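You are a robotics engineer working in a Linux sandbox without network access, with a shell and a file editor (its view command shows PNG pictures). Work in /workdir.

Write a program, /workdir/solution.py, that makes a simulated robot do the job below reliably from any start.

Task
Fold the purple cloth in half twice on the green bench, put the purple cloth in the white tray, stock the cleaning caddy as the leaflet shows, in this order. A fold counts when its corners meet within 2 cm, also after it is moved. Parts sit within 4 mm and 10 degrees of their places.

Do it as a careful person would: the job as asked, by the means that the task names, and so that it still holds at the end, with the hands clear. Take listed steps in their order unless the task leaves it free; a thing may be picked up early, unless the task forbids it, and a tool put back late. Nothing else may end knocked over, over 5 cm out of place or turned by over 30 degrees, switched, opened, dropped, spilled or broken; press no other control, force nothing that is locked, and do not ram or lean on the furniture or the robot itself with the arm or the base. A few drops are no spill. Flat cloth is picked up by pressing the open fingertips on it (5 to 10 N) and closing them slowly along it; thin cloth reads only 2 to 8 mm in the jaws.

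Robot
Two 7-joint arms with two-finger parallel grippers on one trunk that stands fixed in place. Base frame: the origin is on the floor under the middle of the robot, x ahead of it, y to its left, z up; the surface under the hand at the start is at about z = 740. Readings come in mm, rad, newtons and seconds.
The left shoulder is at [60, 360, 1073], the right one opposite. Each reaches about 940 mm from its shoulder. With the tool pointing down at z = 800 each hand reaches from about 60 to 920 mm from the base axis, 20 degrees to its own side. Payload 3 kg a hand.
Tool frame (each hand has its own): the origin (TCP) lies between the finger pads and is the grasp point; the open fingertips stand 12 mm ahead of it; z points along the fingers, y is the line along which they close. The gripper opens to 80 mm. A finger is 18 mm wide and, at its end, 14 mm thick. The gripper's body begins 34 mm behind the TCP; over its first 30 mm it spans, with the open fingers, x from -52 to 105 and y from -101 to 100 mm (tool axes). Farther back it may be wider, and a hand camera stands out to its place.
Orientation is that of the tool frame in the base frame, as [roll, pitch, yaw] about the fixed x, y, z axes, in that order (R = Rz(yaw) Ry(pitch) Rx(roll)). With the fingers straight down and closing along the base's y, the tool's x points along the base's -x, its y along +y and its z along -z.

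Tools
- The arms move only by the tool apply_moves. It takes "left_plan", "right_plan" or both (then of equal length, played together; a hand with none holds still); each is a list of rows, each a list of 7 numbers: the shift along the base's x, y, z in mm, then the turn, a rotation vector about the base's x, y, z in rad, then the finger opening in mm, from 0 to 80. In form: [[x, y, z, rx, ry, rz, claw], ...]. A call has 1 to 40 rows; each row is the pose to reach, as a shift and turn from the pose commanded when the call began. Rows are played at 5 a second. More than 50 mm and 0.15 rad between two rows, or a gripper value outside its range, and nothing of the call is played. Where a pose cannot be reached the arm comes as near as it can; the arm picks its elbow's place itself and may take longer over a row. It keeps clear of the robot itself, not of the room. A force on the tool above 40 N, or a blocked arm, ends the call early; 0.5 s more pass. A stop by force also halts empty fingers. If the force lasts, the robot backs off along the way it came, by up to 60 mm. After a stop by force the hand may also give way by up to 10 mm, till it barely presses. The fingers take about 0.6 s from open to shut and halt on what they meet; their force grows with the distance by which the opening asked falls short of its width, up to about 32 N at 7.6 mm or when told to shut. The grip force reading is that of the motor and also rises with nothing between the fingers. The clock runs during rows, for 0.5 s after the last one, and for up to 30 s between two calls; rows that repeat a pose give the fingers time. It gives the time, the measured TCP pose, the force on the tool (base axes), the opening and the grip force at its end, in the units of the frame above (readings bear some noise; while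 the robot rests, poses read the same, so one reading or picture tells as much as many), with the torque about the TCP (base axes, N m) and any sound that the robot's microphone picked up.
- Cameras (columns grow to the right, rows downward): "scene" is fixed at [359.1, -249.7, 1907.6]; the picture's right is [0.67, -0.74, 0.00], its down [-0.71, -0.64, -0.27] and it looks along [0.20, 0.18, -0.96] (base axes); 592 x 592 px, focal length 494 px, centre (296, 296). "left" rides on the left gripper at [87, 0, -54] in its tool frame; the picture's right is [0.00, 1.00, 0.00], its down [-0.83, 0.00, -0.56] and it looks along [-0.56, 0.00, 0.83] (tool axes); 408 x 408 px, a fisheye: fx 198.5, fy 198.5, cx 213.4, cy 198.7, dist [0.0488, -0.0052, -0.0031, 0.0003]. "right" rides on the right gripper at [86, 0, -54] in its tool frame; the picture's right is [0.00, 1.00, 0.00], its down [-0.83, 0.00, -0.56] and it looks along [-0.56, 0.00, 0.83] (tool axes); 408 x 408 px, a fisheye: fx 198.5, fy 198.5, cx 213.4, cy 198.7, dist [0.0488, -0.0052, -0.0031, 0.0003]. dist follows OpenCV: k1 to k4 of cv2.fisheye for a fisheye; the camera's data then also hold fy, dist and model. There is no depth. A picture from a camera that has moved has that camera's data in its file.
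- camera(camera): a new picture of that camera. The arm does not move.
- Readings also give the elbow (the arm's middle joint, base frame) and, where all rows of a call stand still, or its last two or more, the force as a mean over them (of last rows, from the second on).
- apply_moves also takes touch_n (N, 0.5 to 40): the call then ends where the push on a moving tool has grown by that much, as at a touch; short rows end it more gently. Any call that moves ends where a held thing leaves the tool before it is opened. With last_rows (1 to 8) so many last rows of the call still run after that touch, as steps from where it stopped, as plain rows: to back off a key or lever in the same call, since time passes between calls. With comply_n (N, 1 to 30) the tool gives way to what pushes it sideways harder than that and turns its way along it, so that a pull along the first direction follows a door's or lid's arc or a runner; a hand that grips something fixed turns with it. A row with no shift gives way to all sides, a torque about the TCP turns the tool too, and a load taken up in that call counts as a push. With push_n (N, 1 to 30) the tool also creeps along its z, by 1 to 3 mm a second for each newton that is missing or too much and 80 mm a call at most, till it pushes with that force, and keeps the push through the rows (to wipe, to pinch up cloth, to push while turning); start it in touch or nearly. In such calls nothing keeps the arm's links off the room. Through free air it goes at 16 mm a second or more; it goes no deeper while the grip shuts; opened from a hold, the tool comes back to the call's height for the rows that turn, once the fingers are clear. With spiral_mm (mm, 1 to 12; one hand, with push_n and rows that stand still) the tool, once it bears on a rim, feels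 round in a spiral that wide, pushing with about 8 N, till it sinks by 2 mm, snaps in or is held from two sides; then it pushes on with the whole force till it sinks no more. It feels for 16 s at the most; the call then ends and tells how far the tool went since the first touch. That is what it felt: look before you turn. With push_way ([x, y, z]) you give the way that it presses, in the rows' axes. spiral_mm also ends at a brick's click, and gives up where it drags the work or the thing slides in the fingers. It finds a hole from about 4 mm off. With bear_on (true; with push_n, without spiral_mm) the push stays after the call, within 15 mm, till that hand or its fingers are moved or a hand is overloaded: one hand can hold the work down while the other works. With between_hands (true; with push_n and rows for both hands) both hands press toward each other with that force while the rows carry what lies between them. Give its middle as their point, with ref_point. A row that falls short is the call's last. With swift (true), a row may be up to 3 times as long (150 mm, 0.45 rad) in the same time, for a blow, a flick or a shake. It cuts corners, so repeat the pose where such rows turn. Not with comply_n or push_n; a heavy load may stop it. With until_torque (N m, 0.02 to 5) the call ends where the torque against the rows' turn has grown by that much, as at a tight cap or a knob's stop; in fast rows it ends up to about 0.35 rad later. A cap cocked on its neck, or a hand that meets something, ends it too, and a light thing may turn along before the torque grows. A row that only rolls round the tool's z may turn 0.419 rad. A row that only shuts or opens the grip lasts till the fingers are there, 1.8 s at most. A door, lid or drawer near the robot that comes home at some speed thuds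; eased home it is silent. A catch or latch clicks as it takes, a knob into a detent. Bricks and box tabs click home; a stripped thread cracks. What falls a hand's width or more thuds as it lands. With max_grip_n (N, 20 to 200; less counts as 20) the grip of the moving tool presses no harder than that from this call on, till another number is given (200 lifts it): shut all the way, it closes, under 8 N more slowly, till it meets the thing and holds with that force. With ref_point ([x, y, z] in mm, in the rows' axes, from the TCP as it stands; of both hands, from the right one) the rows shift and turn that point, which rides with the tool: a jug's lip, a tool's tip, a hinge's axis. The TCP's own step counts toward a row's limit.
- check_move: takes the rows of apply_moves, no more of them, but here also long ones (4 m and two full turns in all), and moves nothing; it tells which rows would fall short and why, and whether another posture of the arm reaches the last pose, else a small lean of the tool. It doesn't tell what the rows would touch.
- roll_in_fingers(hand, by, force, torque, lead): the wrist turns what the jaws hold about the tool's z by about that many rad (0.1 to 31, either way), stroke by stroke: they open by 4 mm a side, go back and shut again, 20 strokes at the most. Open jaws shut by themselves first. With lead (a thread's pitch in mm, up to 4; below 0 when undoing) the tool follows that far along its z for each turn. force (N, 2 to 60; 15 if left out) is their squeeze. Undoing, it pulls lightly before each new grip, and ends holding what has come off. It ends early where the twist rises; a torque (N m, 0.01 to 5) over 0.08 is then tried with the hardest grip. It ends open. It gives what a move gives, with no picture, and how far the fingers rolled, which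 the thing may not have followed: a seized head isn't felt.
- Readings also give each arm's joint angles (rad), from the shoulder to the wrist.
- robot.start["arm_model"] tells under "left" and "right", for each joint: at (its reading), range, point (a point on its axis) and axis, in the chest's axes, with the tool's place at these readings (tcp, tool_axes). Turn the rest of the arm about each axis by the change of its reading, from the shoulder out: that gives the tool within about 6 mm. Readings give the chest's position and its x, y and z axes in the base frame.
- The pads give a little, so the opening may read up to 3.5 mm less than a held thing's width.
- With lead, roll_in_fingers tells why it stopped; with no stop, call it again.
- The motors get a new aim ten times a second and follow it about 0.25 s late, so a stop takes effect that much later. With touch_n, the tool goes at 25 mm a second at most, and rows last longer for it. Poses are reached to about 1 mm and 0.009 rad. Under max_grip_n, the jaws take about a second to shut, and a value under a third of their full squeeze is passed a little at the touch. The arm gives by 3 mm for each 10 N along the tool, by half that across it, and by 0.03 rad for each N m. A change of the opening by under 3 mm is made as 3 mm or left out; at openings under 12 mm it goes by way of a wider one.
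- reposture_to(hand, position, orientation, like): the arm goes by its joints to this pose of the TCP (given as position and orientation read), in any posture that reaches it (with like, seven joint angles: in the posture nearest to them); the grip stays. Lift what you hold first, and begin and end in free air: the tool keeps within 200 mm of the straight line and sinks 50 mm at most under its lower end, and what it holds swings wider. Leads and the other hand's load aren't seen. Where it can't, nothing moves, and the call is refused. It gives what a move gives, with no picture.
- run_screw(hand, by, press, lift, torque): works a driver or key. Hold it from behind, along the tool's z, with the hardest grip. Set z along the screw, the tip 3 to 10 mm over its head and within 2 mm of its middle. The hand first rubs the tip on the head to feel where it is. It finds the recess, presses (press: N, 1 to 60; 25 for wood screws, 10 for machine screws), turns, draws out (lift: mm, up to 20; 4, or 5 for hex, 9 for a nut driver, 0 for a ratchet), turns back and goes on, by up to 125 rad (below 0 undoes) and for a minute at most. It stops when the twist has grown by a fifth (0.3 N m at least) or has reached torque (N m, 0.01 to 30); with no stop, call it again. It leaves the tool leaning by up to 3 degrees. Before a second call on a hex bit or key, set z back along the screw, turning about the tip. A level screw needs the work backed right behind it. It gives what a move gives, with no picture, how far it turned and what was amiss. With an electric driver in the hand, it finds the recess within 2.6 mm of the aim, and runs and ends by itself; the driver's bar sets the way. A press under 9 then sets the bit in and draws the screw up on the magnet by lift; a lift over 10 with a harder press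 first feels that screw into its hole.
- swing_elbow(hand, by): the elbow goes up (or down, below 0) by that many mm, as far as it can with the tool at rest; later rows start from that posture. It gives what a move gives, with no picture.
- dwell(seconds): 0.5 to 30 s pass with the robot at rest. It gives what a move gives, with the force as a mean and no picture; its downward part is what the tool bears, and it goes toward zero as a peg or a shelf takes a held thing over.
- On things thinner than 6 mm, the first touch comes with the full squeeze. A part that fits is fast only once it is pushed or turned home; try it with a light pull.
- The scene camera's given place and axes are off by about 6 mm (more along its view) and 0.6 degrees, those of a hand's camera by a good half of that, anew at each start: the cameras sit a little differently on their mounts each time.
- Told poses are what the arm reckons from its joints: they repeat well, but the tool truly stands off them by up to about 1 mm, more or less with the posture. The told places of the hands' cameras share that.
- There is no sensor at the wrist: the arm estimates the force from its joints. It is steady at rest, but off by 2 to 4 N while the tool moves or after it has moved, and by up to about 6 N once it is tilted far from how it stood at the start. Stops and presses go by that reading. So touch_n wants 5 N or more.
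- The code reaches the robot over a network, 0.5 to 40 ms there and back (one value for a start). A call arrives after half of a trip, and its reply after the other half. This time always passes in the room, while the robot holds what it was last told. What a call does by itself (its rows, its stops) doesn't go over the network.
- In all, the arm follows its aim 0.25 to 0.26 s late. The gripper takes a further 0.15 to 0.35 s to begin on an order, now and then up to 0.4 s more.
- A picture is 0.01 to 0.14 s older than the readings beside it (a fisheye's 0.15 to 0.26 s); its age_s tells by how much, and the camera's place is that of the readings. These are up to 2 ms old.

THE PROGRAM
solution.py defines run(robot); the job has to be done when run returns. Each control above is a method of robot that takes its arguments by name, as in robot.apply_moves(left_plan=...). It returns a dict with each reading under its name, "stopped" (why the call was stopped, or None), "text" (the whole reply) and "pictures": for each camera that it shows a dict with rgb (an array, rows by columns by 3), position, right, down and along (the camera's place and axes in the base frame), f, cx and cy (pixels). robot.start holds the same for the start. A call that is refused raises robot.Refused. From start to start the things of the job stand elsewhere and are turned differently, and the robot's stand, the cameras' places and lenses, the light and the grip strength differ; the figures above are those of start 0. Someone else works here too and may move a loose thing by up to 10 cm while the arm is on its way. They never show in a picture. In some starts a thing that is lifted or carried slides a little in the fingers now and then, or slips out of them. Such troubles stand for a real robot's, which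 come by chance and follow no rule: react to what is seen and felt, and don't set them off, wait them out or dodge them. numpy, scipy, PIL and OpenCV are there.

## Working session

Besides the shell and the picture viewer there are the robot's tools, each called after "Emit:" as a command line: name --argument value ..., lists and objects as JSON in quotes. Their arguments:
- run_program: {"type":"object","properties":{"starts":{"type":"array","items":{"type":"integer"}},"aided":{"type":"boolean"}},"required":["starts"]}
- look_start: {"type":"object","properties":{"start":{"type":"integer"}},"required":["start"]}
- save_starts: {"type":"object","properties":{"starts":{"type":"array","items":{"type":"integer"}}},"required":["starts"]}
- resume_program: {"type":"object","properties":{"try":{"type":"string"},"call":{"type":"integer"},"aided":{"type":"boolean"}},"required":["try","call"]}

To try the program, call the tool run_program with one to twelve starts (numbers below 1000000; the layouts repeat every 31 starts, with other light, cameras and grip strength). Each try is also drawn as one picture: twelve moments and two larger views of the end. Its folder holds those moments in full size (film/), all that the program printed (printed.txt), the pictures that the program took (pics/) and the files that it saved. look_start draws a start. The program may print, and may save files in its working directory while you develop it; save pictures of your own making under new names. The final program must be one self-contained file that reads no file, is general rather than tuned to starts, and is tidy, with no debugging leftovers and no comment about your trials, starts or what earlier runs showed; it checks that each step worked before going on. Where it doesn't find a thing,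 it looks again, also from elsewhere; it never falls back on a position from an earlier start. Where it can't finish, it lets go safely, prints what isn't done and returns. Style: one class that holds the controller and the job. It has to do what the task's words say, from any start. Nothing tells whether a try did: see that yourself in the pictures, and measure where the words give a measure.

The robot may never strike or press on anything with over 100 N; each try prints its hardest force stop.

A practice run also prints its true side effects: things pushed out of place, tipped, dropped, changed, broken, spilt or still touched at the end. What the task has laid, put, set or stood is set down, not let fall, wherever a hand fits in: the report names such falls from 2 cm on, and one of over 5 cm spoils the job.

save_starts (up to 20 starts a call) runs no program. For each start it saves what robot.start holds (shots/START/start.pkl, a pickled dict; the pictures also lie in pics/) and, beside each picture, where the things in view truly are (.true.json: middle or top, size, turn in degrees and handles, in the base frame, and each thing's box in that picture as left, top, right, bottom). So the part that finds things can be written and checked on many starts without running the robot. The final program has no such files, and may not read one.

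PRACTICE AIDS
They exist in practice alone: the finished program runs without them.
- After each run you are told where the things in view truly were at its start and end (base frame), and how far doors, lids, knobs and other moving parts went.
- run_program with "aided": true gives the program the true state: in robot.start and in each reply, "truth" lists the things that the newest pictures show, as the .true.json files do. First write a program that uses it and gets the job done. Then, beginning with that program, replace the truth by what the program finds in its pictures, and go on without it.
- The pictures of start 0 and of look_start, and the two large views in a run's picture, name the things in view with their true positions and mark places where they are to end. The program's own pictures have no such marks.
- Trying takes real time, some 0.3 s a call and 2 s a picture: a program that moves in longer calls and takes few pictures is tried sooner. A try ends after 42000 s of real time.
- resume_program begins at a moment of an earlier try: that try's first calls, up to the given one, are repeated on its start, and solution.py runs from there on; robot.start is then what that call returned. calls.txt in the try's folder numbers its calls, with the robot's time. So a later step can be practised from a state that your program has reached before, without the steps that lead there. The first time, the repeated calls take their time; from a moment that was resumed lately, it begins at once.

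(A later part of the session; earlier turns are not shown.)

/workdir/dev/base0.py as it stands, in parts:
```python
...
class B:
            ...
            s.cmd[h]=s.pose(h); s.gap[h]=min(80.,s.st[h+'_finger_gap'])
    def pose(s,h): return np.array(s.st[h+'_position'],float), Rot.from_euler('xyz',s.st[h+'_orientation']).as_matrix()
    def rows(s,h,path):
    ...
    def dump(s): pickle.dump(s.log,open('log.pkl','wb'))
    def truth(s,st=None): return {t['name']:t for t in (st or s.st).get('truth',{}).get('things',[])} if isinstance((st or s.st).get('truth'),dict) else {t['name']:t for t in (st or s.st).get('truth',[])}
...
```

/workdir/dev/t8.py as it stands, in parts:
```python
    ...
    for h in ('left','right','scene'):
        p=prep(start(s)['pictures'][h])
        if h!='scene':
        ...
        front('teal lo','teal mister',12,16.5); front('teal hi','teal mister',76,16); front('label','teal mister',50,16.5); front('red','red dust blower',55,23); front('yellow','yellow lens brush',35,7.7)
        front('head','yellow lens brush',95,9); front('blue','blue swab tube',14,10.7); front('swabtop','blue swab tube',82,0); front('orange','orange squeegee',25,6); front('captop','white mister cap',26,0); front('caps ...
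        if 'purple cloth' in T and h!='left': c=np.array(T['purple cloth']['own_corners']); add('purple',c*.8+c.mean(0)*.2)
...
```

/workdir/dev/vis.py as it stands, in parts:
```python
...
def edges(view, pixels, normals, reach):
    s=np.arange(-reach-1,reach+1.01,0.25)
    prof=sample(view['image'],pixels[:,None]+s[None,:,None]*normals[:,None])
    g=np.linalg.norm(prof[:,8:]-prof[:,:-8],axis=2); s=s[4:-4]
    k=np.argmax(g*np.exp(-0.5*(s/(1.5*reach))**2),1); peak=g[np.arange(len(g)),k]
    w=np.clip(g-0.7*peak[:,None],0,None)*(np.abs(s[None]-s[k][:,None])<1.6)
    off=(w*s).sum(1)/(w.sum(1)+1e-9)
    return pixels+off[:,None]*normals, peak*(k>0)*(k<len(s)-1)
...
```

```bash
mkdir -p /workdir/src; cd /workdir/src; cat > a_head.py <<'E'
"""Fold the purple cloth twice, lay it in the white tray, then stock the cleaning caddy.

Lengths are in mm and angles in degrees. A hand's "key" is (x, y, z, heading, pitch, lean):
the place of its fingertips, the direction of the line along which they close, how far the
fingers point along that line, and how far they point toward their camera's side.
"""

import cv2
import numpy as np
from scipy.ndimage import map_coordinates
from scipy.spatial.transform import Rotation

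BENCH = 740.0
HANDS = ("left", "right")
SIDE = {"left": 1, "right": -1}
UP = np.array([0.0, 0.0, 1.0])
FINGERTIP = 12.0
BENCH_GREEN = np.array([72.0, 108.0, 80.0], np.float32)

# Hue, half its range and least saturation, in a picture balanced on the bench's green.
HUES = {"green": (133, 27, 0.17), "teal": (180, 16, 0.3), "blue": (220, 17, 0.42),
        "red": (2, 12, 0.5), "orange": (26, 10, 0.55), "yellow": (46, 11, 0.52)}


def lathe(*profile, y=0.0):
    """Corner points of a convex round body, from its (height, radius) pairs."""
    turn = np.linspace(0, 2 * np.pi, 32, endpoint=False)
    return np.array([[r * np.cos(a), y + r * np.sin(a), z] for z, r in profile for a in turn])


def block(xs, ys, zs, pitch=None):
    """Corner points of a box or, with a pitch, points all through it."""
    spans = [np.linspace(a, b, int(abs(b - a) / pitch) + 2 if pitch else 2) for a, b in (xs, ys, zs)]
    return np.stack(np.meshgrid(*spans), -1).reshape(-1, 3)


def bands(radius, *heights):
    """Points on the side of a round body that faces along x."""
    return np.array([[radius * np.cos(a), radius * np.sin(a), z] for z in heights for a in (-0.8, 0, 0.8)])


# The parts in the leaflet's order: the convex pieces of their shape, spots that show their
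# colours, the height and width of the grip, and their socket's place along the caddy.
PARTS = {
    "mister": dict(
        shape=[lathe((0, 16.4), (73, 16.4), (78, 15.2), (82, 12.5)), lathe((82, 12.3), (88, 12.3)),
               lathe((88, 10), (96, 10)), lathe((96, 6), (109, 6))],
        spots=[("teal", bands(16, 6, 16, 25, 74, 78)), ("white", bands(16, 42, 58))],
        grip=77, width=33, socket=86.3),
    "cap": dict(
        shape=[lathe((0, 13), (26, 13))],
        spots=[("white", np.vstack([bands(12, 7, 18), lathe((26, 9))[::4]])),
               ("green", np.vstack([bands(18, 0), bands(-18, 26), block((0, 0), (-18, 18), (6, 20))]))],
        grip=17, width=26, socket=86.3),
    "blower": dict(
        shape=[lathe((0, 12.9), (26, 12.9)), lathe((82, 4.6), (117, 2.2)),
               lathe((24, 12), (35, 19.6), (44, 22.4), (52, 22.9), (62, 21), (72, 16.2), (81, 9.3))],
        spots=[("red", np.vstack([bands(21, 42, 52, 62), bands(-13, 72), block((0, 0), (-19, 19), (48, 58))]))],
        grip=97, width=9, socket=33.2),
    "brush": dict(
        shape=[lathe((0, 7.7), (63, 7.7)), lathe((63, 6.6), (77, 6.6)),
               lathe((77, 7.2), (94, 9.8), (101, 8.7), (105, 5))],
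        spots=[("yellow", bands(6.5, 6, 20, 34, 48)), ("dark", bands(7, 88, 100))],
        grip=72, width=15, socket=-12.5),
    "swab tube": dict(
        shape=[lathe((0, 10.7), (70, 10.7)), lathe((70, 11.4), (82, 11.4))],
        spots=[("blue", bands(10, 5, 14, 23)), ("white", np.vstack([bands(10, 38, 52), lathe((82, 7))[::8]]))],
        grip=66, width=23, socket=-52.3),
    "squeegee": dict(
        shape=[block((-26, 26), (-6, 6), (0, 52)), block((-24, 24), (-2, 2), (52, 62))],
        spots=[("orange", block((-23, 23), (-4, 4), (4, 38), pitch=16))],
        grip=46, width=52, socket=-94.4),
}

CADDY_FLOOR, CADDY_RIM = 6.0, 34.0
CADDY = dict(
    shape=[block((-34, 34), (-114, 114), (0, 6)), lathe((6, 22), (34, 22.5), y=86.3),
           lathe((6, 18), (34, 18), y=33.2), lathe((6, 13), (34, 13), y=-12.5),
           lathe((6, 16), (34, 16), y=-52.3), block((-31, 31), (-105, -83.8), (6, 32))],
    spots=[("dark", block((-28, -28), (-105, 105), (6, 6), pitch=20)),
           ("dark", block((28, 28), (-105, 105), (6, 6), pitch=20)),
           ("green", np.vstack([block((-44, -44), (-105, 105), (0, 0), pitch=30),
                                block((-25, 25), (-135, 135), (0, 0))]))])

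# The gripper without its fingers, in its tool frame: body, camera, stalk, plug and wrist.
GRIPPER = np.vstack([block((-22, 22), (-101, 101), (-35, -105), pitch=12),
                     block((76, 113), (-17, 17), (-47, -85), pitch=12),
                     block((25, 80), (-6, 6), (-68, -100), pitch=12),
                     block((-53, -27), (-19, 19), (-44, -86), pitch=12),
                     block((-46, 46), (-46, 46), (-105, -200), pitch=24)])


def axes(heading):
    """The level unit vectors along a heading and to its left."""
    c, s = np.cos(np.radians(heading)), np.sin(np.radians(heading))
    return np.array([c, s, 0.0]), np.array([-s, c, 0.0])


def tool_pose(hand, key):
    """The TCP and the tool's axes for a key."""
    side = SIDE[hand]
    turn = Rotation.from_euler("ZYX", [key[3], -key[4], side * key[5]], degrees=True).as_matrix()
    frame = turn @ np.array([[0, side, 0], [side, 0, 0], [0, 0, -1.0]])
    return np.array(key[:3], float) - FINGERTIP * frame[:, 2], frame


def placed(points, poses):
    """The points of a thing at each of the poses (x, y, z, heading)."""
    poses = np.atleast_2d(poses)[:, :, None]
    c, s = np.cos(np.radians(poses[:, 3])), np.sin(np.radians(poses[:, 3]))
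    x, y, z = points.T
    return np.stack([poses[:, 0] + c * x - s * y, poses[:, 1] + s * x + c * y, poses[:, 2] + z], -1)


def project(view, points):
    """Where points show in a hand camera's fisheye picture."""
    rays = np.asarray(points, float) - view["position"]
    x, y, z = rays @ view["right"], rays @ view["down"], rays @ view["along"]
    radius = np.hypot(x, y) + 1e-9
    angle = np.minimum(np.arctan2(radius, z), 1.6)
    scale = angle * np.polyval([*view["dist"][::-1], 1], angle * angle) / radius
    return np.stack([view["cx"] + view["f"] * scale * x, view["cy"] + view["fy"] * scale * y], -1)


def sample(image, pixels):
    """An image's values at any pixels, 0 outside it."""
    if image.ndim == 3:
        return np.stack([sample(image[..., k], pixels) for k in range(3)], -1)
    return map_coordinates(image, pixels.reshape(-1, 2).T[::-1], order=1).reshape(pixels.shape[:-1])


def colour_maps(rgb):
    """The picture balanced on the bench's green, and how well each pixel fits each colour."""
    def ramp(value, middle, width):
        return np.clip((value - middle) / width + 0.5, 0, 1)

    image = cv2.GaussianBlur(rgb.astype(np.float32), (0, 0), 0.6)
    hue, saturation, value = cv2.split(cv2.cvtColor(image, cv2.COLOR_RGB2HSV))
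    bench = (hue > 100) & (hue < 175) & (saturation > 0.22) & (value > 25)
    if bench.sum() > 500:
        image = image * BENCH_GREEN / np.median(image[bench], axis=0)
    hue, saturation, value = cv2.split(cv2.cvtColor(image, cv2.COLOR_RGB2HSV))
    maps = {name: ramp(half, np.abs((hue - middle + 180) % 360 - 180), 6) * ramp(saturation, least, 0.1)
            * ramp(value, 18, 10) for name, (middle, half, least) in HUES.items()}
    red, green, blue = cv2.split(image)
    maps["purple"] = ramp(np.minimum(blue - green, 2 * (red - green)) / (red + green + blue + 30), 0.045, 0.05)
    maps["white"] = ramp(0.19, saturation, 0.08) * ramp(value, 70, 20)
    maps["dark"] = ramp(0.2, saturation * value / (value + 15), 0.08) * ramp(90, value, 20) * ramp(value, 6, 4)
    return dict(maps, image=image)


def search(score, centre, spans, rounds=3, steps=9):
    """The best-scoring values on a grid round a centre that narrows in each round."""
    centre, spans = np.array(centre, float), np.array(spans, float)
    ticks = [np.linspace(-1, 1, steps) if span else [0] for span in spans]
    grid = np.stack(np.meshgrid(*ticks), -1).reshape(-1, len(spans))
    for _ in range(rounds):
        trials = centre + grid * spans
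        values = score(trials)
        centre, spans = trials[np.argmax(values)], spans * 3 / (steps - 1)
    return centre, values.max()


def silhouette(view, shape, pose):
    """Points of a shape on its outline in a picture, and the outline's outward normals."""
    rings = []
    for piece in shape:
        pixels = project(view, placed(piece, pose)[0]).astype(np.float32)
        hull = piece[cv2.convexHull(pixels, returnPoints=False)[:, 0]]
        points = np.array([a + (b - a) * (k + 0.5) / n for a, b in zip(hull, np.roll(hull, -1, 0))
                           for n in [max(1, int(np.linalg.norm(b - a) / 3))] for k in range(n)])
        rings.append((points, project(view, placed(points, pose)[0]).astype(np.float32)))
    kept = []
    for points, pixels in rings:
        tangents = np.roll(pixels, -1, 0) - np.roll(pixels, 1, 0)
        normals = tangents[:, ::-1] * [1, -1] / (np.linalg.norm(tangents, axis=1)[:, None] + 1e-9)
        kept += [(point, normal) for point, normal, pixel in zip(points, normals, pixels + normals)
                 if all(cv2.pointPolygonTest(other, tuple(pixel), False) < 0
                        for _, other in rings if other is not pixels)]
    return [np.array(column) for column in zip(*kept)]


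def colour_fit(views, thing, poses, round_body=False):
    """For each pose, how well the views show the thing's colours there, from 0 to 1."""
    total = 0
    for view in views:
        facing = np.array(poses, float, ndmin=2)
        if round_body:
            toward = view["position"][:2] - facing[:, :2]
            facing[:, 3] = np.degrees(np.arctan2(toward[:, 1], toward[:, 0]))
        shares = [sample(view[colour], project(view, placed(spots, facing))).mean(1)
                  for colour, spots in thing["spots"]]
        total = total + np.prod(shares, axis=0)
    return total / len(views)


def edge_fit(views, thing, pose, spans):
    """The pose near a guess at which the thing's outline lies best on the views' edges."""
    outlines = [silhouette(view, thing["shape"], pose) for view in views]

    def score(poses):
        total = 0
        for view, (points, normals) in zip(views, outlines):
            pixels = project(view, placed(points, poses))
            step = sample(view["image"], pixels + normals) - sample(view["image"], pixels - normals)
            contrast = np.linalg.norm(step, axis=-1)
            total = total + (contrast / (contrast + 30)).mean(1)
        return total

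    return search(score, pose, spans, rounds=4)[0]


E
cat > b_core.py <<'E'
class Job:
    """The controller of both arms, and the job that they do."""

    def __init__(self, robot):
        self.robot = robot
        self.reading = robot.start
        self.key, self.aim, self.gap, self.mount = {}, {}, {}, {}
        for hand in HANDS:
            self.key[hand] = np.array([0, 0, 0, 90.0 * SIDE[hand], 0, 0])
            self.gap[hand] = min(80.0, self.reading[f"{hand}_finger_gap"])
            self.resync(hand)
        self.edge = self.back = self.caddy = None
        self.standing = {}

    # Motion

    def measured(self, hand):
        turn = Rotation.from_euler("xyz", self.reading[f"{hand}_orientation"]).as_matrix()
        return np.array(self.reading[f"{hand}_position"], float), turn

    def fingertips(self, hand):
        position, frame = self.measured(hand)
        return position + FINGERTIP * frame[:, 2]

    def resync(self, hand):
        """Take the measured pose as the commanded one, as the robot does after a stop."""
        self.aim[hand] = self.measured(hand)
        self.key[hand][:3] = self.fingertips(hand)

    def jaws(self, hand):
        return self.reading[f"{hand}_finger_gap"]

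    def row(self, hand, key):
        position, frame = tool_pose(hand, key)
        turn = Rotation.from_matrix(frame @ self.aim[hand][1].T).as_rotvec()
        return [float(value) for value in (*(position - self.aim[hand][0]), *turn, self.gap[hand])]

    def steps(self, paths, stride, turn):
        """Keys in even steps from the present ones along the hands' paths."""
        keys = np.array([[self.key[hand], *path] for hand, path in paths.items()], float).swapaxes(0, 1)
        steps = []
        for a, b in zip(keys, keys[1:]):
            count = max(np.linalg.norm((b - a)[:, :3], axis=1).max() / stride,
                        np.abs(b - a)[:, 3:].sum(1).max() / turn, 1)
            steps += list(np.linspace(a, b, int(np.ceil(count)) + 1)[1:])
        return steps

    def move(self, paths, stride=35.0, turn=6.5, hold=1, may_stop=False, **options):
        """Play the hands' paths of keys together. Tells whether they ran to their end."""
        steps = self.steps(paths, stride, turn)
        steps += steps[-1:] * hold
        for first in range(0, len(steps), 40):
            batch = np.array(steps[first:first + 40])
            plans = {f"{hand}_plan": [self.row(hand, key) for key in batch[:, i]] for i, hand in enumerate(paths)}
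            self.reading = self.robot.apply_moves(**plans, **options)
            short = "out of reach" in self.reading["text"]
            trouble = self.reading["stopped"] or (short and "a pose was out of reach")
            for i, hand in enumerate(paths):
                self.key[hand], self.aim[hand] = batch[-1, i].copy(), tool_pose(hand, batch[-1, i])
                if trouble:
                    self.key[hand] = min(batch[:, i], key=lambda key: self.distance(hand, key)).copy()
                if trouble or "push_n" in options:
                    self.resync(hand)
            if trouble and not may_stop:
                raise RuntimeError(f"a move ended early: {trouble}")
            if trouble:
                return False
        return True

    def distance(self, hand, key):
        (position, frame), (now, facing) = tool_pose(hand, key), self.measured(hand)
        return np.linalg.norm(position - now) + 100 * np.linalg.norm(frame - facing)

    def shifted(self, hand, shift):
        return self.key[hand] + [*shift, 0, 0, 0]

    def shift(self, hands, shift, **options):
        return self.move({hand: [self.shifted(hand, shift)] for hand in hands}, **options)

    def settle(self, hand, key):
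        """Go to a key and take out what the arm misses it by."""
        self.move({hand: [key]}, stride=15)
        miss = key[:3] - self.fingertips(hand)
        if np.linalg.norm(miss) > 0.5:
            self.shift([hand], miss)
        self.key[hand] = np.array(key, float)
        self.aim[hand] = (self.measured(hand)[0], self.aim[hand][1])

    def set_jaws(self, hands, gap, **options):
        for hand in hands:
            self.gap[hand] = gap
        self.shift(hands, (0, 0, 0), hold=2, may_stop=True, **options)

    def in_reach(self, hand, path):
        rows = [self.row(hand, step[0]) for step in self.steps({hand: path}, 150, 45)]
        try:
            return "every row is in reach" in self.robot.check_move(**{f"{hand}_plan": rows})["text"]
        except self.robot.Refused:
            return False

    def reposture(self, hand, key, like):
        position, frame = tool_pose(hand, key)
        orientation = Rotation.from_matrix(frame).as_euler("xyz")
        self.reading = self.robot.reposture_to(hand=hand, position=position.tolist(),
                                               orientation=orientation.tolist(), like=list(like))
        self.key[hand], self.aim[hand] = np.array(key, float), (position, frame)
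        if self.reading["stopped"]:
            self.resync(hand)
            raise RuntimeError(f"a change of posture ended early: {self.reading['stopped']}")

    # Cameras

    def look(self, hand):
        """A new picture from a hand's camera, with its place corrected and its colour maps."""
        self.reading = self.robot.camera(camera=hand)
        picture = self.reading["pictures"][hand]
        view = {name: np.array(picture[name], float)
                for name in ("position", "right", "down", "along", "f", "fy", "cx", "cy", "dist")}
        view.update(colour_maps(picture["rgb"]))
        if hand not in self.mount:
            self.mount[hand] = self.mount_error(hand, view)
        view["position"] += self.measured(hand)[1] @ self.mount[hand]
        return view

    def mount_error(self, hand, view):
        """How far a camera sits off its told place, from the edges of the open finger pads."""
        lines = [((49.2, -3), (49.2, 8), (1, 0)), ((40.5, 9.9), (47.5, 9.9), (0, 1)),
                 ((47, -7), (41, -12.5), (0.68, -0.73))]
        points = np.array([[9, side * y, z] for side in (1, -1) for a, b, _ in lines
                           for y, z in np.linspace(a, b, 7)])
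        normals = np.array([[0, side * y, z] for side in (1, -1) for *_, (y, z) in lines for _ in range(7)])
        frame = self.measured(hand)[1]
        tcp = view["position"] - frame @ [86.5, 0, -53.7]

        def score(errors, grey, width):
            outer, inner = [sample(grey, project(view, tcp + (points + s * normals - errors[:, None]) @ frame.T))
                            for s in (width, -width)]
            return (outer - inner).mean(1)

        grey = view["image"].mean(2)
        rough, _ = search(lambda errors: score(errors, np.log(grey + 15), 2.0), (0, 0, 0), (13, 9, 13), 1, 19)
        return search(lambda errors: score(errors, grey, 0.7), rough, (2, 2, 2), 4)[0]

    def plan_view(self, views, colour, xs, ys, height=0.0):
        """How much of a colour any of the views shows on a level grid: rows by x, columns by y."""
        grid = np.stack(np.meshgrid(xs, ys, [BENCH + height], indexing="ij"), -1)[:, :, 0]
        return np.max([sample(view[colour], project(view, grid)) for view in views], axis=0)

    def view_from(self, hand, x, y, z=1000.0):
        """Look ahead and down from above the things on the bench."""
        key = np.array([x, y, z, 90 * SIDE[hand], 0, 0])
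        rise = self.shifted(hand, UP * max(0, min(z, 900) - self.key[hand][2]))
        self.move({hand: [rise, key]}, stride=45, turn=8)
        return self.look(hand)

E
cat > d_caddy.py <<'E'
    # Finding the caddy and its parts

    def find_caddy(self, views):
        ys = np.arange(-50.0, 750, 8)
        poses = [(x, y, BENCH, heading) for x in np.arange(self.edge + 35, self.edge + 230, 8)
                 for y in ys for heading in range(-30, 31, 6)]
        rough = poses[np.argmax(colour_fit(views, CADDY, poses))]
        pose, fit = search(lambda trials: colour_fit(views, CADDY, trials), rough, (8, 8, 0, 5))
        if fit < 0.3:
            return None
        return edge_fit(views, CADDY, pose, (6, 6, 0, 3))

    def find_part(self, name, views, near=None):
        """The pose at which a part stands, and how well it fits; near a pose or anywhere."""
        part, round_body = PARTS[name], name != "squeegee"
        turns = [0] if round_body else range(-90, 90, 15)
        if near is None:
            near = [(x, y, BENCH, heading) for x in np.arange(self.edge + 10, self.back, 5)
                    for y in self.caddy[1] + np.arange(-330, 330, 5) for heading in turns]
            near = near[np.argmax(colour_fit(views, part, near, round_body))]
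        pose, fit = search(lambda trials: colour_fit(views, part, trials, round_body), near,
                           (6, 6, 0, 0 if round_body else 14))
        return edge_fit(views, part, pose, (4, 4, 0, 0 if round_body else 9)), fit

    def survey(self, names):
        """Find the caddy and the named parts, from more places as long as one is missing."""
        middle = 300.0 if self.caddy is None else self.caddy[1]
        views = [self.view_from("left", 620, middle + 120, 960), self.view_from("left", 620, middle - 120, 960)]
        for x, y, z in ((540, 0, 1000), (760, 0, 1020), (700, 260, 980), (700, -260, 980)):
            views.append(self.view_from("left", x, middle + y, z))
            self.caddy = self.find_caddy(views)
            if self.caddy is None:
                continue
            xs = np.arange(self.caddy[0] + 150, 1150, 2)
            ys = self.caddy[1] + np.arange(-220, 40, 4)
            bare = np.maximum(self.plan_view(views, "green", xs, ys), self.plan_view(views, "purple", xs, ys))
            self.back = xs[np.argmax(bare.mean(1) < 0.15)]
            found = {name: self.find_part(name, views) for name in names}
            if all(fit > 0.25 for _, fit in found.values()):
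                self.standing.update({name: pose for name, (pose, _) in found.items()})
                return
        raise RuntimeError("the caddy or one of its parts can't be found standing on the bench")

    # Stocking the caddy

    def socket(self, name):
        """The pose that a part has in the caddy."""
        foot = CADDY_FLOOR + (88 if name == "cap" else 0)
        return np.append(placed(np.array([[0, PARTS[name]["socket"], foot]]), self.caddy)[0, 0], self.caddy[3])

    def grip_key(self, name, pose, heading, lean):
        """The left hand's key with its pads on a part that stands at a pose."""
        key = np.array([0, 0, 0, heading, 0, lean], float)
        key[:3] = pose[:3] + UP * PARTS[name]["grip"] + FINGERTIP * tool_pose("left", key)[1][:, 2]
        return key

    def clearance(self, name, key):
        """The room that the left hand has at a key, to all but the part that it is to hold."""
        half = PARTS[name]["width"] / 2 + 9
        fingers = np.vstack([block((-10, 10), (half, half + 14), (12, -8), pitch=7),
                             block((-11, 11), (half + 8, half + 27), (-14, -35), pitch=7)])
        position, frame = tool_pose("left", key)
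        body = position + GRIPPER @ frame.T
        points = np.vstack([body, position + np.vstack([fingers, fingers * [1, -1, 1]]) @ frame.T])
        room = [body[:, 2].min() - BENCH - 15, (self.back + 0.35 * (points[:, 2] - BENCH) - points[:, 0]).min()]
        solids = [placed(piece, pose)[0] for other, pose in self.standing.items()
                  if other != name and (name, other) != ("cap", "mister") for piece in PARTS[other]["shape"]]
        for solid in solids + [placed(piece, self.caddy)[0] for piece in CADDY["shape"][1:]]:
            (x, y), radius = cv2.minEnclosingCircle(solid[:, :2].astype(np.float32))
            beside = np.hypot(points[:, 0] - x, points[:, 1] - y) - radius
            room.append(np.maximum(beside, points[:, 2] - solid[:, 2].max()).min())
        return min(room)

    def sight(self, name, key, pose):
        """How far other parts stand from the left camera's line of sight to a part."""
        position, frame = tool_pose("left", key)
        line = np.linspace(position + 87 * frame[:, 0], pose[:3], 12)[:, :2]
        return min([np.linalg.norm(line - other[:2], axis=1).min() for other in self.standing.values()
                    if np.linalg.norm(other[:2] - pose[:2]) > 10] + [60])

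    def grips(self, name, pose, lean, liked):
        """Keys at which the left hand can hold a part at a pose, best first, with their merit."""
        headings = np.arange(-90, 196, 7.5)
        if name == "squeegee":
            headings = [h for h in pose[3] + np.arange(-360, 361, 180) if -110 <= h <= 200]
        keys = [self.grip_key(name, pose, heading, lean) for heading in headings]
        rooms = [self.clearance(name, key) for key in keys]
        merits = [min(room, 14) + self.sight(name, key, pose) / 10 - abs(key[3] - liked) / 60
                  for key, room in zip(keys, rooms)]
        return [(merits[i], keys[i]) for i in np.argsort(merits)[::-1] if rooms[i] > 1]

    def route(self, start, goal, height):
        """From one key over the standing parts to another, turning clear of the leaflet."""
        start, goal = [np.array([*key[:2], max(key[2], height), *key[3:]]) for key in (start, goal)]
        aside = [np.array([min(key[0], self.back - 120), *key[1:]]) for key in (start, goal)]
        return [start, *aside, goal]

    def plan_grip(self, name):
        """Keys at which to take a part and to set it in the caddy, clear of things and in reach."""
        plans = []
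        for lean in (0, -12, 12, -22, 22):
            for merit_put, put in self.grips(name, self.socket(name), lean, 90)[:3]:
                plans += [(merit_put + merit - abs(lean) / 4, take, put)
                          for merit, take in self.grips(name, self.standing[name], lean, put[3])[:5]]
        for _, take, put in sorted(plans, key=lambda plan: -plan[0])[:40]:
            path = [*self.route(self.key["left"], take, BENCH + 140), take,
                    *self.route(take, put, take[2] + 140), put]
            if self.in_reach("left", path):
                return take, put
        raise RuntimeError(f"no way to grip the {name}")

    def take(self, name):
        """Grip a part and lift it. Returns the key at which to set it down, or None after a miss."""
        part = PARTS[name]
        take, put = self.plan_grip(name)
        self.gap["left"] = 80.0
        top = BENCH + max(piece[:, 2].max() for piece in part["shape"])
        hover = np.array([*take[:2], top + 18, *take[3:]])
        self.move({"left": self.route(self.key["left"], take, BENCH + 140)}, stride=45, turn=8, hold=0)
        self.set_jaws(["left"], part["width"] + 18)
        self.move({"left": [hover]}, stride=20)
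        pose, fit = self.find_part(name, [self.look("left")], self.standing[name])
        if fit < 0.3 or np.linalg.norm(pose[:2] - self.standing[name][:2]) > 6:
            return None
        heading = take[3] + (pose[3] - self.standing[name][3] if name == "squeegee" else 0)
        self.standing[name] = pose
        take = self.grip_key(name, pose, heading, take[5])
        self.settle("left", np.array([*take[:2], hover[2] - 10, *take[3:]]))
        if not self.move({"left": [take]}, stride=10, touch_n=7, may_stop=True):
            return None
        self.settle("left", take)
        self.set_jaws(["left"], 0, max_grip_n=20)
        if not part["width"] - 5 < self.jaws("left") < part["width"] + 3:
            self.set_jaws(["left"], part["width"] + 18)
            return None
        del self.standing[name]
        return put

    def put(self, name, put):
        """Carry the held part to its socket and set it in."""
        part = PARTS[name]
        self.move({"left": self.route(self.key["left"], put, self.key["left"][2] + 135)}, stride=30, hold=0)
        rim = 24 if name == "cap" else CADDY_RIM - CADDY_FLOOR
        self.move({"left": [put + [0, 0, rim + 10, 0, 0, 0]]}, stride=20)
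        view = self.look("left")
        self.caddy = edge_fit([view], CADDY, self.caddy, (3, 3, 0, 1.5))
        goal = self.socket(name)
        if name == "cap":
            goal[:2] = self.standing["mister"][:2]
        put = self.grip_key(name, goal, put[3], put[5])
        self.settle("left", put + [0, 0, rim + 4, 0, 0, 0])
        self.move({"left": [put]}, stride=6, touch_n=7, may_stop=True)
        if name == "cap":
            self.move({"left": [self.key["left"]]}, hold=8, push_n=28, push_way=[0, 0, -1], may_stop=True)
        self.set_jaws(["left"], part["width"] + 14)
        self.shift(["left"], UP * (BENCH + 140 - self.key["left"][2]), stride=15)
        pose, fit = self.find_part(name, [self.look("left")], goal)
        self.standing[name] = pose
        return fit

    def stock_caddy(self):
        self.survey(list(PARTS))
        for name in PARTS:
            for _ in range(4):
                put = self.take(name)
                if put is not None:
                    self.put(name, put)
                    break
                self.survey([other for other in PARTS if self.standing[other][2] == BENCH])

E
cat > e_tail.py <<'E'
    def run(self):
        self.edge = 452.0
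        self.view_from("right", 450, -300, 1050)
        self.stock_caddy()


def run(robot):
    Job(robot).run()
E
cat > /workdir/dev/hook.py <<'E'

# ---- development only
import pickle, traceback, time, functools
np.set_printoptions(precision=1,suppress=True,linewidth=200)
NAMES={'mister':'teal mister','cap':'white mister cap','blower':'red dust blower','brush':'yellow lens brush','swab tube':'blue swab tube','squeegee':'orange squeegee','caddy':'cleaning caddy','cloth':'purple cloth','tray':'tray'}
class Spy:
    def __init__(s,r): s.r=r; s.start=r.start; s.Refused=r.Refused; s.T={}; s.n=0; s.note(r.start); s.seen={}; s.pics=[]; s.where=''
    def note(s,st):
        t=st.get('truth') or []; t=t.get('things',[]) if isinstance(t,dict) else t
        s.T.update({x['name']:x for x in t})
    def __getattr__(s,n):
        f=getattr(s.r,n)
        def g(**k):
            st=f(**k); s.n+=1
            if n=='check_move':
                if 'every row' not in st['text']: print('   check',st['text'][:140].replace('\n',' '))
                return st
            s.note(st)
            ex=[l for l in st['text'].split('\n') if not l.startswith(('left_','right_','time','chest','left joints','right joints','truth'))]
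            if n=='camera':
                c=k['camera']; s.pics.append(dict(call=s.n,cam=c,where=s.where,pic={a:b for a,b in st['pictures'][c].items()},read={a:b for a,b in st.items() if a not in('pictures','text','truth')},truth=dict(s.T)))
            elif ex or st['stopped']: print('   #%d t%.0f'%(s.n,st['time']),[e[:150] for e in ex],'L',st['left_position'],st['left_force'],st['left_finger_gap'],'R',st['right_position'],st['right_force'],st['right_finger_gap'])
            for nm,x in s.T.items():
                if nm in NAMES.values() and ('centre' in x or 'top' in x):
                    c=np.array(x.get('centre',x.get('top')))
                    if nm in s.seen and np.linalg.norm(c-s.seen[nm])>8 and min(np.linalg.norm(s.seen[nm]-st[h+'_position']) for h in HANDS)>110 and s.where.split(':')[-1] not in nm and nm!='purple cloth': print('   MOVED #%d'%s.n,nm,s.seen[nm],'->',c,x.get('tilt'))
                    s.seen[nm]=c
            return st
        return g
    def tr(s,name):
        x=s.T.get(NAMES[name])
        if not x: return None
        if name=='cloth': return np.array(x['own_corners']).astype(int).tolist(),x['top_z'],x['lies_open']
        if name=='tray': return x['top'],x['yaw']
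        return x['centre'][:2],x['foot_top_z'][0],x['yaw'],x['tilt']
def short(v):
    if isinstance(v,dict): return '{..}' if 'image' in v else {k:short(x) for k,x in v.items()}
    if isinstance(v,(list,tuple)): return '['+' '.join(str(short(x)) for x in v)+']'
    if isinstance(v,(float,np.floating)): return round(float(v),2)
    return str(v) if isinstance(v,np.ndarray) else v
def trace(name):
    f=getattr(Job,name)
    def g(self,*a,**k):
        spy=self.robot; old=spy.where; part=a[0] if a and isinstance(a[0],str) and a[0] in NAMES else None
        spy.where=name+(':'+part if part else '') if not (old and name.startswith('find')) else old
        try: r=f(self,*a,**k)
        finally: spy.where=old
        who=part or ('caddy' if 'caddy' in name else 'tray' if name=='find_tray' else 'cloth' if name in CLOTHY else None)
        print('#%d t%.0f'%(spy.n,self.reading['time']),name,part or '',short(r),'| true',spy.tr(who) if who else '', 'jaws',self.jaws('left'),self.jaws('right'))
        return r
    setattr(Job,name,g)
CLOTHY=[n for n in dir(Job) if any(w in n for w in ('cloth','fold','tail','hem','drape','lay','carry','slide'))]
for n in ['find_caddy','find_part','plan_grip','take','put','mount_error','find_tray','find_edge','press_cap','held_pose']+CLOTHY:
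    if hasattr(Job,n): trace(n)
def run(robot):
    spy=Spy(robot); job=Job(spy); t0=time.time()
    try: MAIN(job)
    except Exception: traceback.print_exc(file=__import__('sys').stdout)
    print('END t%.0f real %.0f'%(job.reading['time'],time.time()-t0),{n:spy.tr(n) for n in NAMES})
    pickle.dump(spy.pics,open('pics.pkl','wb'))
    if QUIET_TAIL: print('\n'*60)
E
cat > /workdir/dev/build.sh <<'E'
#!/bin/bash
# build.sh [dev "main code"]
cd /workdir; cat src/[a-e]_*.py > dev/job.py
if [ "$1" = dev ]; then (cat dev/job.py; cat dev/hook.py; echo "QUIET_TAIL=True"; echo "def MAIN(job):"; echo "    ${2:-job.run()}") > solution.py; else cp dev/job.py solution.py; fi
python -c "import ast;ast.parse(open('solution.py').read())"
E
cd /workdir; bash dev/build.sh dev; cat > dev/t9.py <<'E'
import sys,time; sys.path.insert(0,'/workdir/dev')
from job import *; from truth import *
import base0
np.set_printoptions(precision=1,suppress=True,linewidth=170)
for h in HANDS: print(np.abs(tool_pose(h,[0,0,0,20,30,15])[1]-base0.hand(h,20,30,15)).max())
NAMES={'mister':'teal mister','cap':'white mister cap','blower':'red dust blower','brush':'yellow lens brush','swab tube':'blue swab tube','squeegee':'orange squeegee'}
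class R:
    def __init__(s,st): s.start=st
    def camera(s,camera): return s.start
for s in (0,2,3,7,8,12,13,15,16,17,20):
    j=Job(R(start(s))); j.edge=452; j.back=897; T=truth(s); t0=time.time(); v=j.look('left'); j.caddy=j.find_caddy([v])
    o=f"{s} caddy {j.caddy[:2]-T['cleaning caddy']['centre'][:2]} {j.caddy[3]:.1f}"
    for n in PARTS:
        p,f=j.find_part(n,[v]); o+=f" | {n[:3]} {p[:2]-T[NAMES[n]]['centre'][:2]} {f:.2f}"
    print(o,round(p[3]-T[NAMES[n]]['yaw']-90,1),round(time.time()-t0,1))
E
python dev/t9.py
```

```text
3.3306690738754696e-16
3.0531133177191805e-16
0 caddy [-0.3 -0.2] -0.4 | mis [-0.6 -0.7] 0.90 | cap [-2.3 -1.2] 0.84 | blo [-0.2 -0.8] 0.93 | bru [-0.4 -1.6] 0.92 | swa [-1.5 -0.5] 0.91 | squ [-1.5 -0.2] 1.00 -1.4 1.7
2 caddy [-0.3 -2.5] -0.2 | mis [ 6.  -1.9] 1.00 | cap [-5.1 -3. ] 0.67 | blo [ 0. -3.] 0.93 | bru [-0.1 -2.2] 0.98 | swa [-0.  -2.7] 0.77 | squ [-1.3 -0.8] 0.95 1.0 1.4
3 caddy [ 0.7 -1.9] -0.2 | mis [-1.1 -1. ] 0.98 | cap [ -27.8 -150.6] 0.86 | blo [-0.4 -2.4] 0.94 | bru [-0.9 -2.3] 1.00 | swa [ 0.9 -0.7] 0.70 | squ [ 0.2 -0.4] 0.87 0.6 1.2
7 caddy [-2.3 -2.1] -0.2 | mis [-3.6 -2.3] 0.90 | cap [-6.  -3.8] 0.83 | blo [-3.1 -2.9] 0.93 | bru [-2.  -1.8] 1.00 | swa [-4.5 -1.2] 0.90 | squ [-3.8 -0.8] 1.00 -0.3 1.5
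8 caddy [-2.  -2.7] 0.3 | mis [-4.4 -1.2] 1.00 | cap [-3.2 -0.7] 0.84 | blo [-4.3 -1.9] 0.96 | bru [-2.8 -1.8] 1.00 | swa [-1.8 -1.5] 0.94 | squ [-2.1 -1.3] 1.00 0.6 1.4
12 caddy [-1.  -1.6] -0.1 | mis [-1.8 -0.8] 1.00 | cap [-1.7  0.4] 1.00 | blo [-0.4 -1.4] 0.97 | bru [-1.2 -1.5] 1.00 | swa [-0.  -3.1] 0.96 | squ [-1.6 -1.4] 0.91 -0.0 1.3
13 caddy [-0.9 -1.7] -0.2 | mis [ 0.2 -1.1] 0.95 | cap [-1.2 -1.6] 1.00 | blo [-2.5 -1.7] 0.92 | bru [-2.  -2.5] 1.00 | swa [-0.7 -1.9] 0.74 | squ [-1.4 -2.1] 0.90 0.7 1.4
15 caddy [-0.5 -2.8] 0.1 | mis [-2.  -4.5] 0.93 | cap [ 1. -3.] 1.00 | blo [ 2.3 -3.1] 0.93 | bru [ 0.6 -3. ] 0.95 | swa [ 3.  -2.8] 0.77 | squ [ 1.4 -2.3] 0.84 0.4 1.3
16 caddy [0.5 0.5] -0.4 | mis [-2.6 -0.3] 0.98 | cap [160.1 116.1] 0.69 | blo [-0.5 -0.5] 0.94 | bru [-0.3  0. ] 1.00 | swa [0.7 0.4] 0.92 | squ [-2.1  0. ] 1.00 0.6 1.2
17 caddy [-1.  -0.5] -0.4 | mis [0.  0.2] 0.90 | cap [-0.6 -0.9] 0.98 | blo [-0.3 -2.6] 0.92 | bru [-2.7 -1. ] 0.98 | swa [-3.4 -1.9] 0.81 | squ [-1.4 -1.2] 0.88 1.1 1.4
20 caddy [-0.8 -2.5] -0.5 | mis [-1.3 -3.2] 1.00 | cap [-2.7 -5.5] 0.99 | blo [-1.7 -4.3] 0.97 | bru [-1.8 -4.3] 0.97 | swa [-1.  -3.8] 0.87 | squ [-2.7 -3. ] 1.00 -0.2 1.2
```

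Emit:
run_program --starts '[0,1,2,4]' --aided true

```text
start 0: the program crashed; ended at 2 s after 2 calls; force stops 0; side effects: none; picture: runs/034_start0/film.png
truly, at the start (base frame, mm): purple cloth middle [683.0, -84.0, 741.0], its own corners [[472.0, 55.0, 741.0], [542.0, -293.0, 741.0], [891.0, -219.0, 741.0], [823.0, 120.0, 741.0]], 100% lying open; green bench top [797.0, 283.0, 740.0], turned -90.0 degrees; tray top [625.0, -454.0, 744.0], turned -109.0 degrees; teal mister middle [757.0, 320.0, 794.0], turned -142.0 degrees; red dust blower middle [660.0, 394.0, 799.0], turned 12.0 degrees; yellow lens brush middle [721.0, 376.0, 792.0], turned -72.0 degrees; blue swab tube middle [675.0, 146.0, 781.0], turned 41.0 degrees; orange squeegee middle [726.0, 232.0, 771.0], turned -53.0 degrees; white mister cap middle [857.0, 288.0, 753.0], turned 81.0 degrees; cleaning caddy middle [547.0, 288.0, 757.0], turned -90.0 degrees; brass thumb nut middle [599.0, 538.0, 753.0], turned -90.0 degrees; brass thumb nut middle [547.0, 578.0, 753.0], turned -90.0 degrees
truly, at the end (base frame, mm): purple cloth middle [683.0, -84.0, 741.0], its own corners [[472.0, 55.0, 741.0], [542.0, -293.0, 741.0], [891.0, -219.0, 741.0], [823.0, 120.0, 741.0]], 100% lying open; green bench top [797.0, 283.0, 740.0], turned -90.0 degrees; tray top [625.0, -454.0, 744.0], turned -109.0 degrees; teal mister middle [757.0, 320.0, 794.0], turned -142.0 degrees; red dust blower middle [660.0, 394.0, 799.0], turned 12.0 degrees; yellow lens brush middle [721.0, 376.0, 792.0], turned -72.0 degrees; blue swab tube middle [675.0, 146.0, 781.0], turned 41.0 degrees; orange squeegee middle [726.0, 232.0, 771.0], turned -53.0 degrees; white mister cap middle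 [857.0, 288.0, 753.0], turned 81.0 degrees; cleaning caddy middle [547.0, 288.0, 757.0], turned -90.0 degrees; white tray middle [625.0, -454.0, 755.0], turned -109.0 degrees; brass thumb nut middle [599.0, 538.0, 753.0], turned -90.0 degrees; brass thumb nut middle [547.0, 578.0, 753.0], turned -90.0 degrees
Traceback (most recent call last):
  File "solution.py", line 602, in run
    try: MAIN(job)
         ~~~~^^^^^
  File "solution.py", line 609, in MAIN
    job.run()
    ~~~~~~~^^
  File "solution.py", line 540, in run
    self.view_from("right", 450, -300, 1050)
    ~~~~~~~~~~~~~~^^^^^^^^^^^^^^^^^^^^^^^^^^
  File "solution.py", line 366, in view_from
    return self.look(hand)
           ~~~~~~~~~^^^^^^
  File "solution.py", line 333, in look
    self.mount[hand] = self.mount_error(hand, view)
                       ~~~~~~~~~~~~~~~~^^^^^^^^^^^^
  File "solution.py", line 591, in g
    try: r=f(self,*a,**k)
           ~^^^^^^^^^^^^^
  File "solution.py", line 344, in mount_error
    frame = self.measured(hand)[1]
            ~~~~~~~~~~~~~^^^^^^
  File "solution.py", line 230, in measured
    turn = Rotation.from_euler("xyz", self.reading[f"{hand}_orientation"]).as_matrix()
                                      ~~~~~~~~~~~~^^^^^^^^^^^^^^^^^^^^^^^
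KeyError: 'right_orientation'
Traceback (most recent call last):
  File "solution.py", line 604, in run
    print('END t%.0f real %.0f'%(job.reading['time'],time.time()-t0),{n:spy.tr(n) for n in NAMES})
                                 ~~~~~~~~~~~^^^^^^^^
KeyError: 'time'

start 1: the program crashed; ended at 2 s after 2 calls; force stops 0; side effects: none; picture: runs/034_start1/film.png
truly, at the start (base frame, mm): purple cloth middle [678.0, -14.0, 741.0], its own corners [[467.0, 126.0, 741.0], [536.0, -223.0, 741.0], [886.0, -149.0, 741.0], [818.0, 190.0, 741.0]], 100% lying open; green bench top [797.0, 383.0, 740.0], turned -90.0 degrees; tray top [763.0, -391.0, 744.0], turned -97.0 degrees; teal mister middle [804.0, 503.0, 794.0], turned -7.0 degrees; red dust blower middle [670.0, 521.0, 799.0], turned -136.0 degrees; yellow lens brush middle [725.0, 378.0, 792.0], turned -126.0 degrees; blue swab tube middle [754.0, 447.0, 781.0], turned 32.0 degrees; orange squeegee middle [731.0, 326.0, 771.0], turned -104.0 degrees; white mister cap middle [639.0, 278.0, 753.0], turned -65.0 degrees; brass thumb nut middle [547.0, 678.0, 753.0], turned -90.0 degrees; brass thumb nut middle [547.0, 758.0, 753.0], turned -90.0 degrees; white tray middle [763.0, -391.0, 755.0], turned -97.0 degrees; brass thumb nut middle [599.0, 718.0, 753.0], turned -90.0 degrees; brass thumb nut middle [599.0, 638.0, 753.0], turned -90.0 degrees
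truly, at the end (base frame, mm): purple cloth middle [678.0, -14.0, 741.0], its own corners [[467.0, 126.0, 741.0], [536.0, -223.0, 741.0], [886.0, -149.0, 741.0], [818.0, 190.0, 741.0]], 100% lying open; green bench top [797.0, 383.0, 740.0], turned -90.0 degrees; tray top [763.0, -391.0, 744.0], turned -97.0 degrees; teal mister middle [804.0, 503.0, 794.0], turned -7.0 degrees; red dust blower middle [670.0, 521.0, 799.0], turned -136.0 degrees; yellow lens brush middle [725.0, 378.0, 792.0], turned -126.0 degrees; blue swab tube middle [754.0, 447.0, 781.0], turned 32.0 degrees; orange squeegee middle [731.0, 326.0, 771.0], turned -104.0 degrees; white mister cap middle [639.0, 278.0, 753.0], turned -65.0 degrees; brass thumb nut middle [547.0, 678.0, 753.0], turned -90.0 degrees; brass thumb nut middle [547.0, 758.0, 753.0], turned -90.0 degrees; brass thumb nut middle [599.0, 718.0, 753.0], turned -90.0 degrees; brass thumb nut middle [599.0, 638.0, 753.0], turned -90.0 degrees
Traceback (most recent call last):
  File "solution.py", line 602, in run
    try: MAIN(job)
         ~~~~^^^^^
  File "solution.py", line 609, in MAIN
    job.run()
    ~~~~~~~^^
  File "solution.py", line 540, in run
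    self.view_from("right", 450, -300, 1050)
    ~~~~~~~~~~~~~~^^^^^^^^^^^^^^^^^^^^^^^^^^
  File "solution.py", line 366, in view_from
    return self.look(hand)
           ~~~~~~~~~^^^^^^
  File "solution.py", line 333, in look
    self.mount[hand] = self.mount_error(hand, view)
                       ~~~~~~~~~~~~~~~~^^^^^^^^^^^^
  File "solution.py", line 591, in g
    try: r=f(self,*a,**k)
           ~^^^^^^^^^^^^^
  File "solution.py", line 344, in mount_error
    frame = self.measured(hand)[1]
            ~~~~~~~~~~~~~^^^^^^
  File "solution.py", line 230, in measured
    turn = Rotation.from_euler("xyz", self.reading[f"{hand}_orientation"]).as_matrix()
                                      ~~~~~~~~~~~~^^^^^^^^^^^^^^^^^^^^^^^
KeyError: 'right_orientation'
Traceback (most recent call last):
  File "solution.py", line 604, in run
    print('END t%.0f real %.0f'%(job.reading['time'],time.time()-t0),{n:spy.tr(n) for n in NAMES})
                                 ~~~~~~~~~~~^^^^^^^^
KeyError: 'time'

start 2: the program crashed; ended at 2 s after 2 calls; force stops 0; side effects: none; picture: runs/034_start2/film.png
truly, at the start (base frame, mm): purple cloth middle [682.0, -87.0, 741.0], its own corners [[470.0, 51.0, 741.0], [541.0, -297.0, 741.0], [890.0, -221.0, 741.0], [821.0, 118.0, 741.0]], 100% lying open; green bench top [797.0, 283.0, 740.0], turned -90.0 degrees; tray top [660.0, -500.0, 744.0], turned -87.0 degrees; teal mister middle [761.0, 252.0, 794.0], turned -40.0 degrees; red dust blower middle [834.0, 154.0, 799.0], turned 138.0 degrees; yellow lens brush middle [678.0, 347.0, 792.0], turned -127.0 degrees; blue swab tube middle [734.0, 146.0, 781.0], turned 132.0 degrees; orange squeegee middle [645.0, 241.0, 771.0], turned -56.0 degrees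; white mister cap middle [857.0, 247.0, 753.0], turned 111.0 degrees; cleaning caddy middle [547.0, 288.0, 757.0], turned -90.0 degrees; brass thumb nut middle [599.0, 538.0, 753.0], turned -90.0 degrees; white tray middle [660.0, -500.0, 755.0], turned -87.0 degrees; brass thumb nut middle [547.0, 578.0, 753.0], turned -90.0 degrees
truly, at the end (base frame, mm): purple cloth middle [682.0, -87.0, 741.0], its own corners [[470.0, 51.0, 741.0], [541.0, -297.0, 741.0], [890.0, -221.0, 741.0], [821.0, 118.0, 741.0]], 100% lying open; green bench top [797.0, 283.0, 740.0], turned -90.0 degrees; tray top [660.0, -500.0, 744.0], turned -87.0 degrees; teal mister middle [761.0, 252.0, 794.0], turned -40.0 degrees; red dust blower middle [834.0, 154.0, 799.0], turned 138.0 degrees; yellow lens brush middle [678.0, 347.0, 792.0], turned -127.0 degrees; blue swab tube middle [734.0, 146.0, 781.0], turned 132.0 degrees; orange squeegee middle [645.0, 241.0, 771.0], turned -56.0 degrees; white mister cap middle [857.0, 247.0, 753.0], turned 111.0 degrees; cleaning caddy middle [547.0, 288.0, 757.0], turned -90.0 degrees; brass thumb nut middle [599.0, 538.0, 753.0], turned -90.0 degrees; white tray middle [660.0, -500.0, 755.0], turned -87.0 degrees; brass thumb nut middle [547.0, 578.0, 753.0], turned -90.0 degrees
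Traceback (most recent call last):
  File "solution.py", line 602, in run
    try: MAIN(job)
         ~~~~^^^^^
  File "solution.py", line 609, in MAIN
    job.run()
    ~~~~~~~^^
  File "solution.py", line 540, in run
    self.view_from("right", 450, -300, 1050)
    ~~~~~~~~~~~~~~^^^^^^^^^^^^^^^^^^^^^^^^^^
  File "solution.py", line 366, in view_from
    return self.look(hand)
           ~~~~~~~~~^^^^^^
  File "solution.py", line 333, in look
    self.mount[hand] = self.mount_error(hand, view)
                       ~~~~~~~~~~~~~~~~^^^^^^^^^^^^
  File "solution.py", line 591, in g
    try: r=f(self,*a,**k)
           ~^^^^^^^^^^^^^
  File "solution.py", line 344, in mount_error
    frame = self.measured(hand)[1]
            ~~~~~~~~~~~~~^^^^^^
  File "solution.py", line 230, in measured
    turn = Rotation.from_euler("xyz", self.reading[f"{hand}_orientation"]).as_matrix()
                                      ~~~~~~~~~~~~^^^^^^^^^^^^^^^^^^^^^^^
KeyError: 'right_orientation'
Traceback (most recent call last):
  File "solution.py", line 604, in run
    print('END t%.0f real %.0f'%(job.reading['time'],time.time()-t0),{n:spy.tr(n) for n in NAMES})
                                 ~~~~~~~~~~~^^^^^^^^
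KeyError: 'time'

start 4: the program crashed; ended at 2 s after 2 calls; force stops 0; side effects: none; picture: runs/034_start4/film.png
truly, at the start (base frame, mm): purple cloth middle [685.0, -86.0, 741.0], its own corners [[471.0, 49.0, 741.0], [548.0, -298.0, 741.0], [896.0, -217.0, 741.0], [821.0, 121.0, 741.0]], 100% lying open; green bench top [797.0, 283.0, 740.0], turned -90.0 degrees; tray top [680.0, -451.0, 744.0], turned -90.0 degrees; teal mister middle [725.0, 293.0, 794.0], turned -137.0 degrees; red dust blower middle [815.0, 266.0, 799.0], turned -179.0 degrees; yellow lens brush middle [746.0, 212.0, 792.0], turned -114.0 degrees; blue swab tube middle [631.0, 402.0, 781.0], turned 84.0 degrees; orange squeegee middle [660.0, 194.0, 771.0], turned -49.0 degrees; white mister cap middle [877.0, 298.0, 753.0], turned 148.0 degrees; red frame middle [637.0, 833.0, 756.0], turned 180.0 degrees; brass thumb nut middle [547.0, 658.0, 753.0], turned -90.0 degrees; purple glue tube middle [772.0, 763.0, 829.0], turned 0.0 degrees; brass thumb nut middle [599.0, 618.0, 753.0], turned -90.0 degrees; new display middle [572.0, 1068.0, 753.0], turned 180.0 degrees; brass thumb nut middle [547.0, 578.0, 753.0], turned -90.0 degrees; glue stand middle [772.0, 763.0, 771.0], turned -90.0 degrees
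truly, at the end (base frame, mm): purple cloth middle [685.0, -86.0, 741.0], its own corners [[471.0, 49.0, 741.0], [548.0, -298.0, 741.0], [896.0, -217.0, 741.0], [821.0, 121.0, 741.0]], 100% lying open; green bench top [797.0, 283.0, 740.0], turned -90.0 degrees; tray top [680.0, -451.0, 744.0], turned -90.0 degrees; teal mister middle [725.0, 293.0, 794.0], turned -137.0 degrees; red dust blower middle [815.0, 266.0, 799.0], turned -179.0 degrees; yellow lens brush middle [746.0, 212.0, 792.0], turned -114.0 degrees; blue swab tube middle [631.0, 402.0, 781.0], turned 84.0 degrees; orange squeegee middle [660.0, 194.0, 771.0], turned -49.0 degrees; white mister cap middle [877.0, 298.0, 753.0], turned 148.0 degrees; red frame middle [637.0, 833.0, 756.0], turned 180.0 degrees; brass thumb nut middle [547.0, 658.0, 753.0], turned -90.0 degrees; purple glue tube middle [772.0, 763.0, 829.0], turned 0.0 degrees; brass thumb nut middle [599.0, 618.0, 753.0], turned -90.0 degrees; new display middle [572.0, 1068.0, 753.0], turned 180.0 degrees; brass thumb nut middle [547.0, 578.0, 753.0], turned -90.0 degrees; glue stand middle [772.0, 763.0, 771.0], turned -90.0 degrees
Traceback (most recent call last):
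  File "solution.py", line 602, in run
    try: MAIN(job)
         ~~~~^^^^^
  File "solution.py", line 609, in MAIN
    job.run()
    ~~~~~~~^^
  File "solution.py", line 540, in run
    self.view_from("right", 450, -300, 1050)
    ~~~~~~~~~~~~~~^^^^^^^^^^^^^^^^^^^^^^^^^^
  File "solution.py", line 366, in view_from
    return self.look(hand)
           ~~~~~~~~~^^^^^^
  File "solution.py", line 333, in look
    self.mount[hand] = self.mount_error(hand, view)
                       ~~~~~~~~~~~~~~~~^^^^^^^^^^^^
  File "solution.py", line 591, in g
    try: r=f(self,*a,**k)
           ~^^^^^^^^^^^^^
  File "solution.py", line 344, in mount_error
    frame = self.measured(hand)[1]
            ~~~~~~~~~~~~~^^^^^^
  File "solution.py", line 230, in measured
    turn = Rotation.from_euler("xyz", self.reading[f"{hand}_orientation"]).as_matrix()
                                      ~~~~~~~~~~~~^^^^^^^^^^^^^^^^^^^^^^^
KeyError: 'right_orientation'
Traceback (most recent call last):
  File "solution.py", line 604, in run
    print('END t%.0f real %.0f'%(job.reading['time'],time.time()-t0),{n:spy.tr(n) for n in NAMES})
                                 ~~~~~~~~~~~^^^^^^^^
KeyError: 'time'
```

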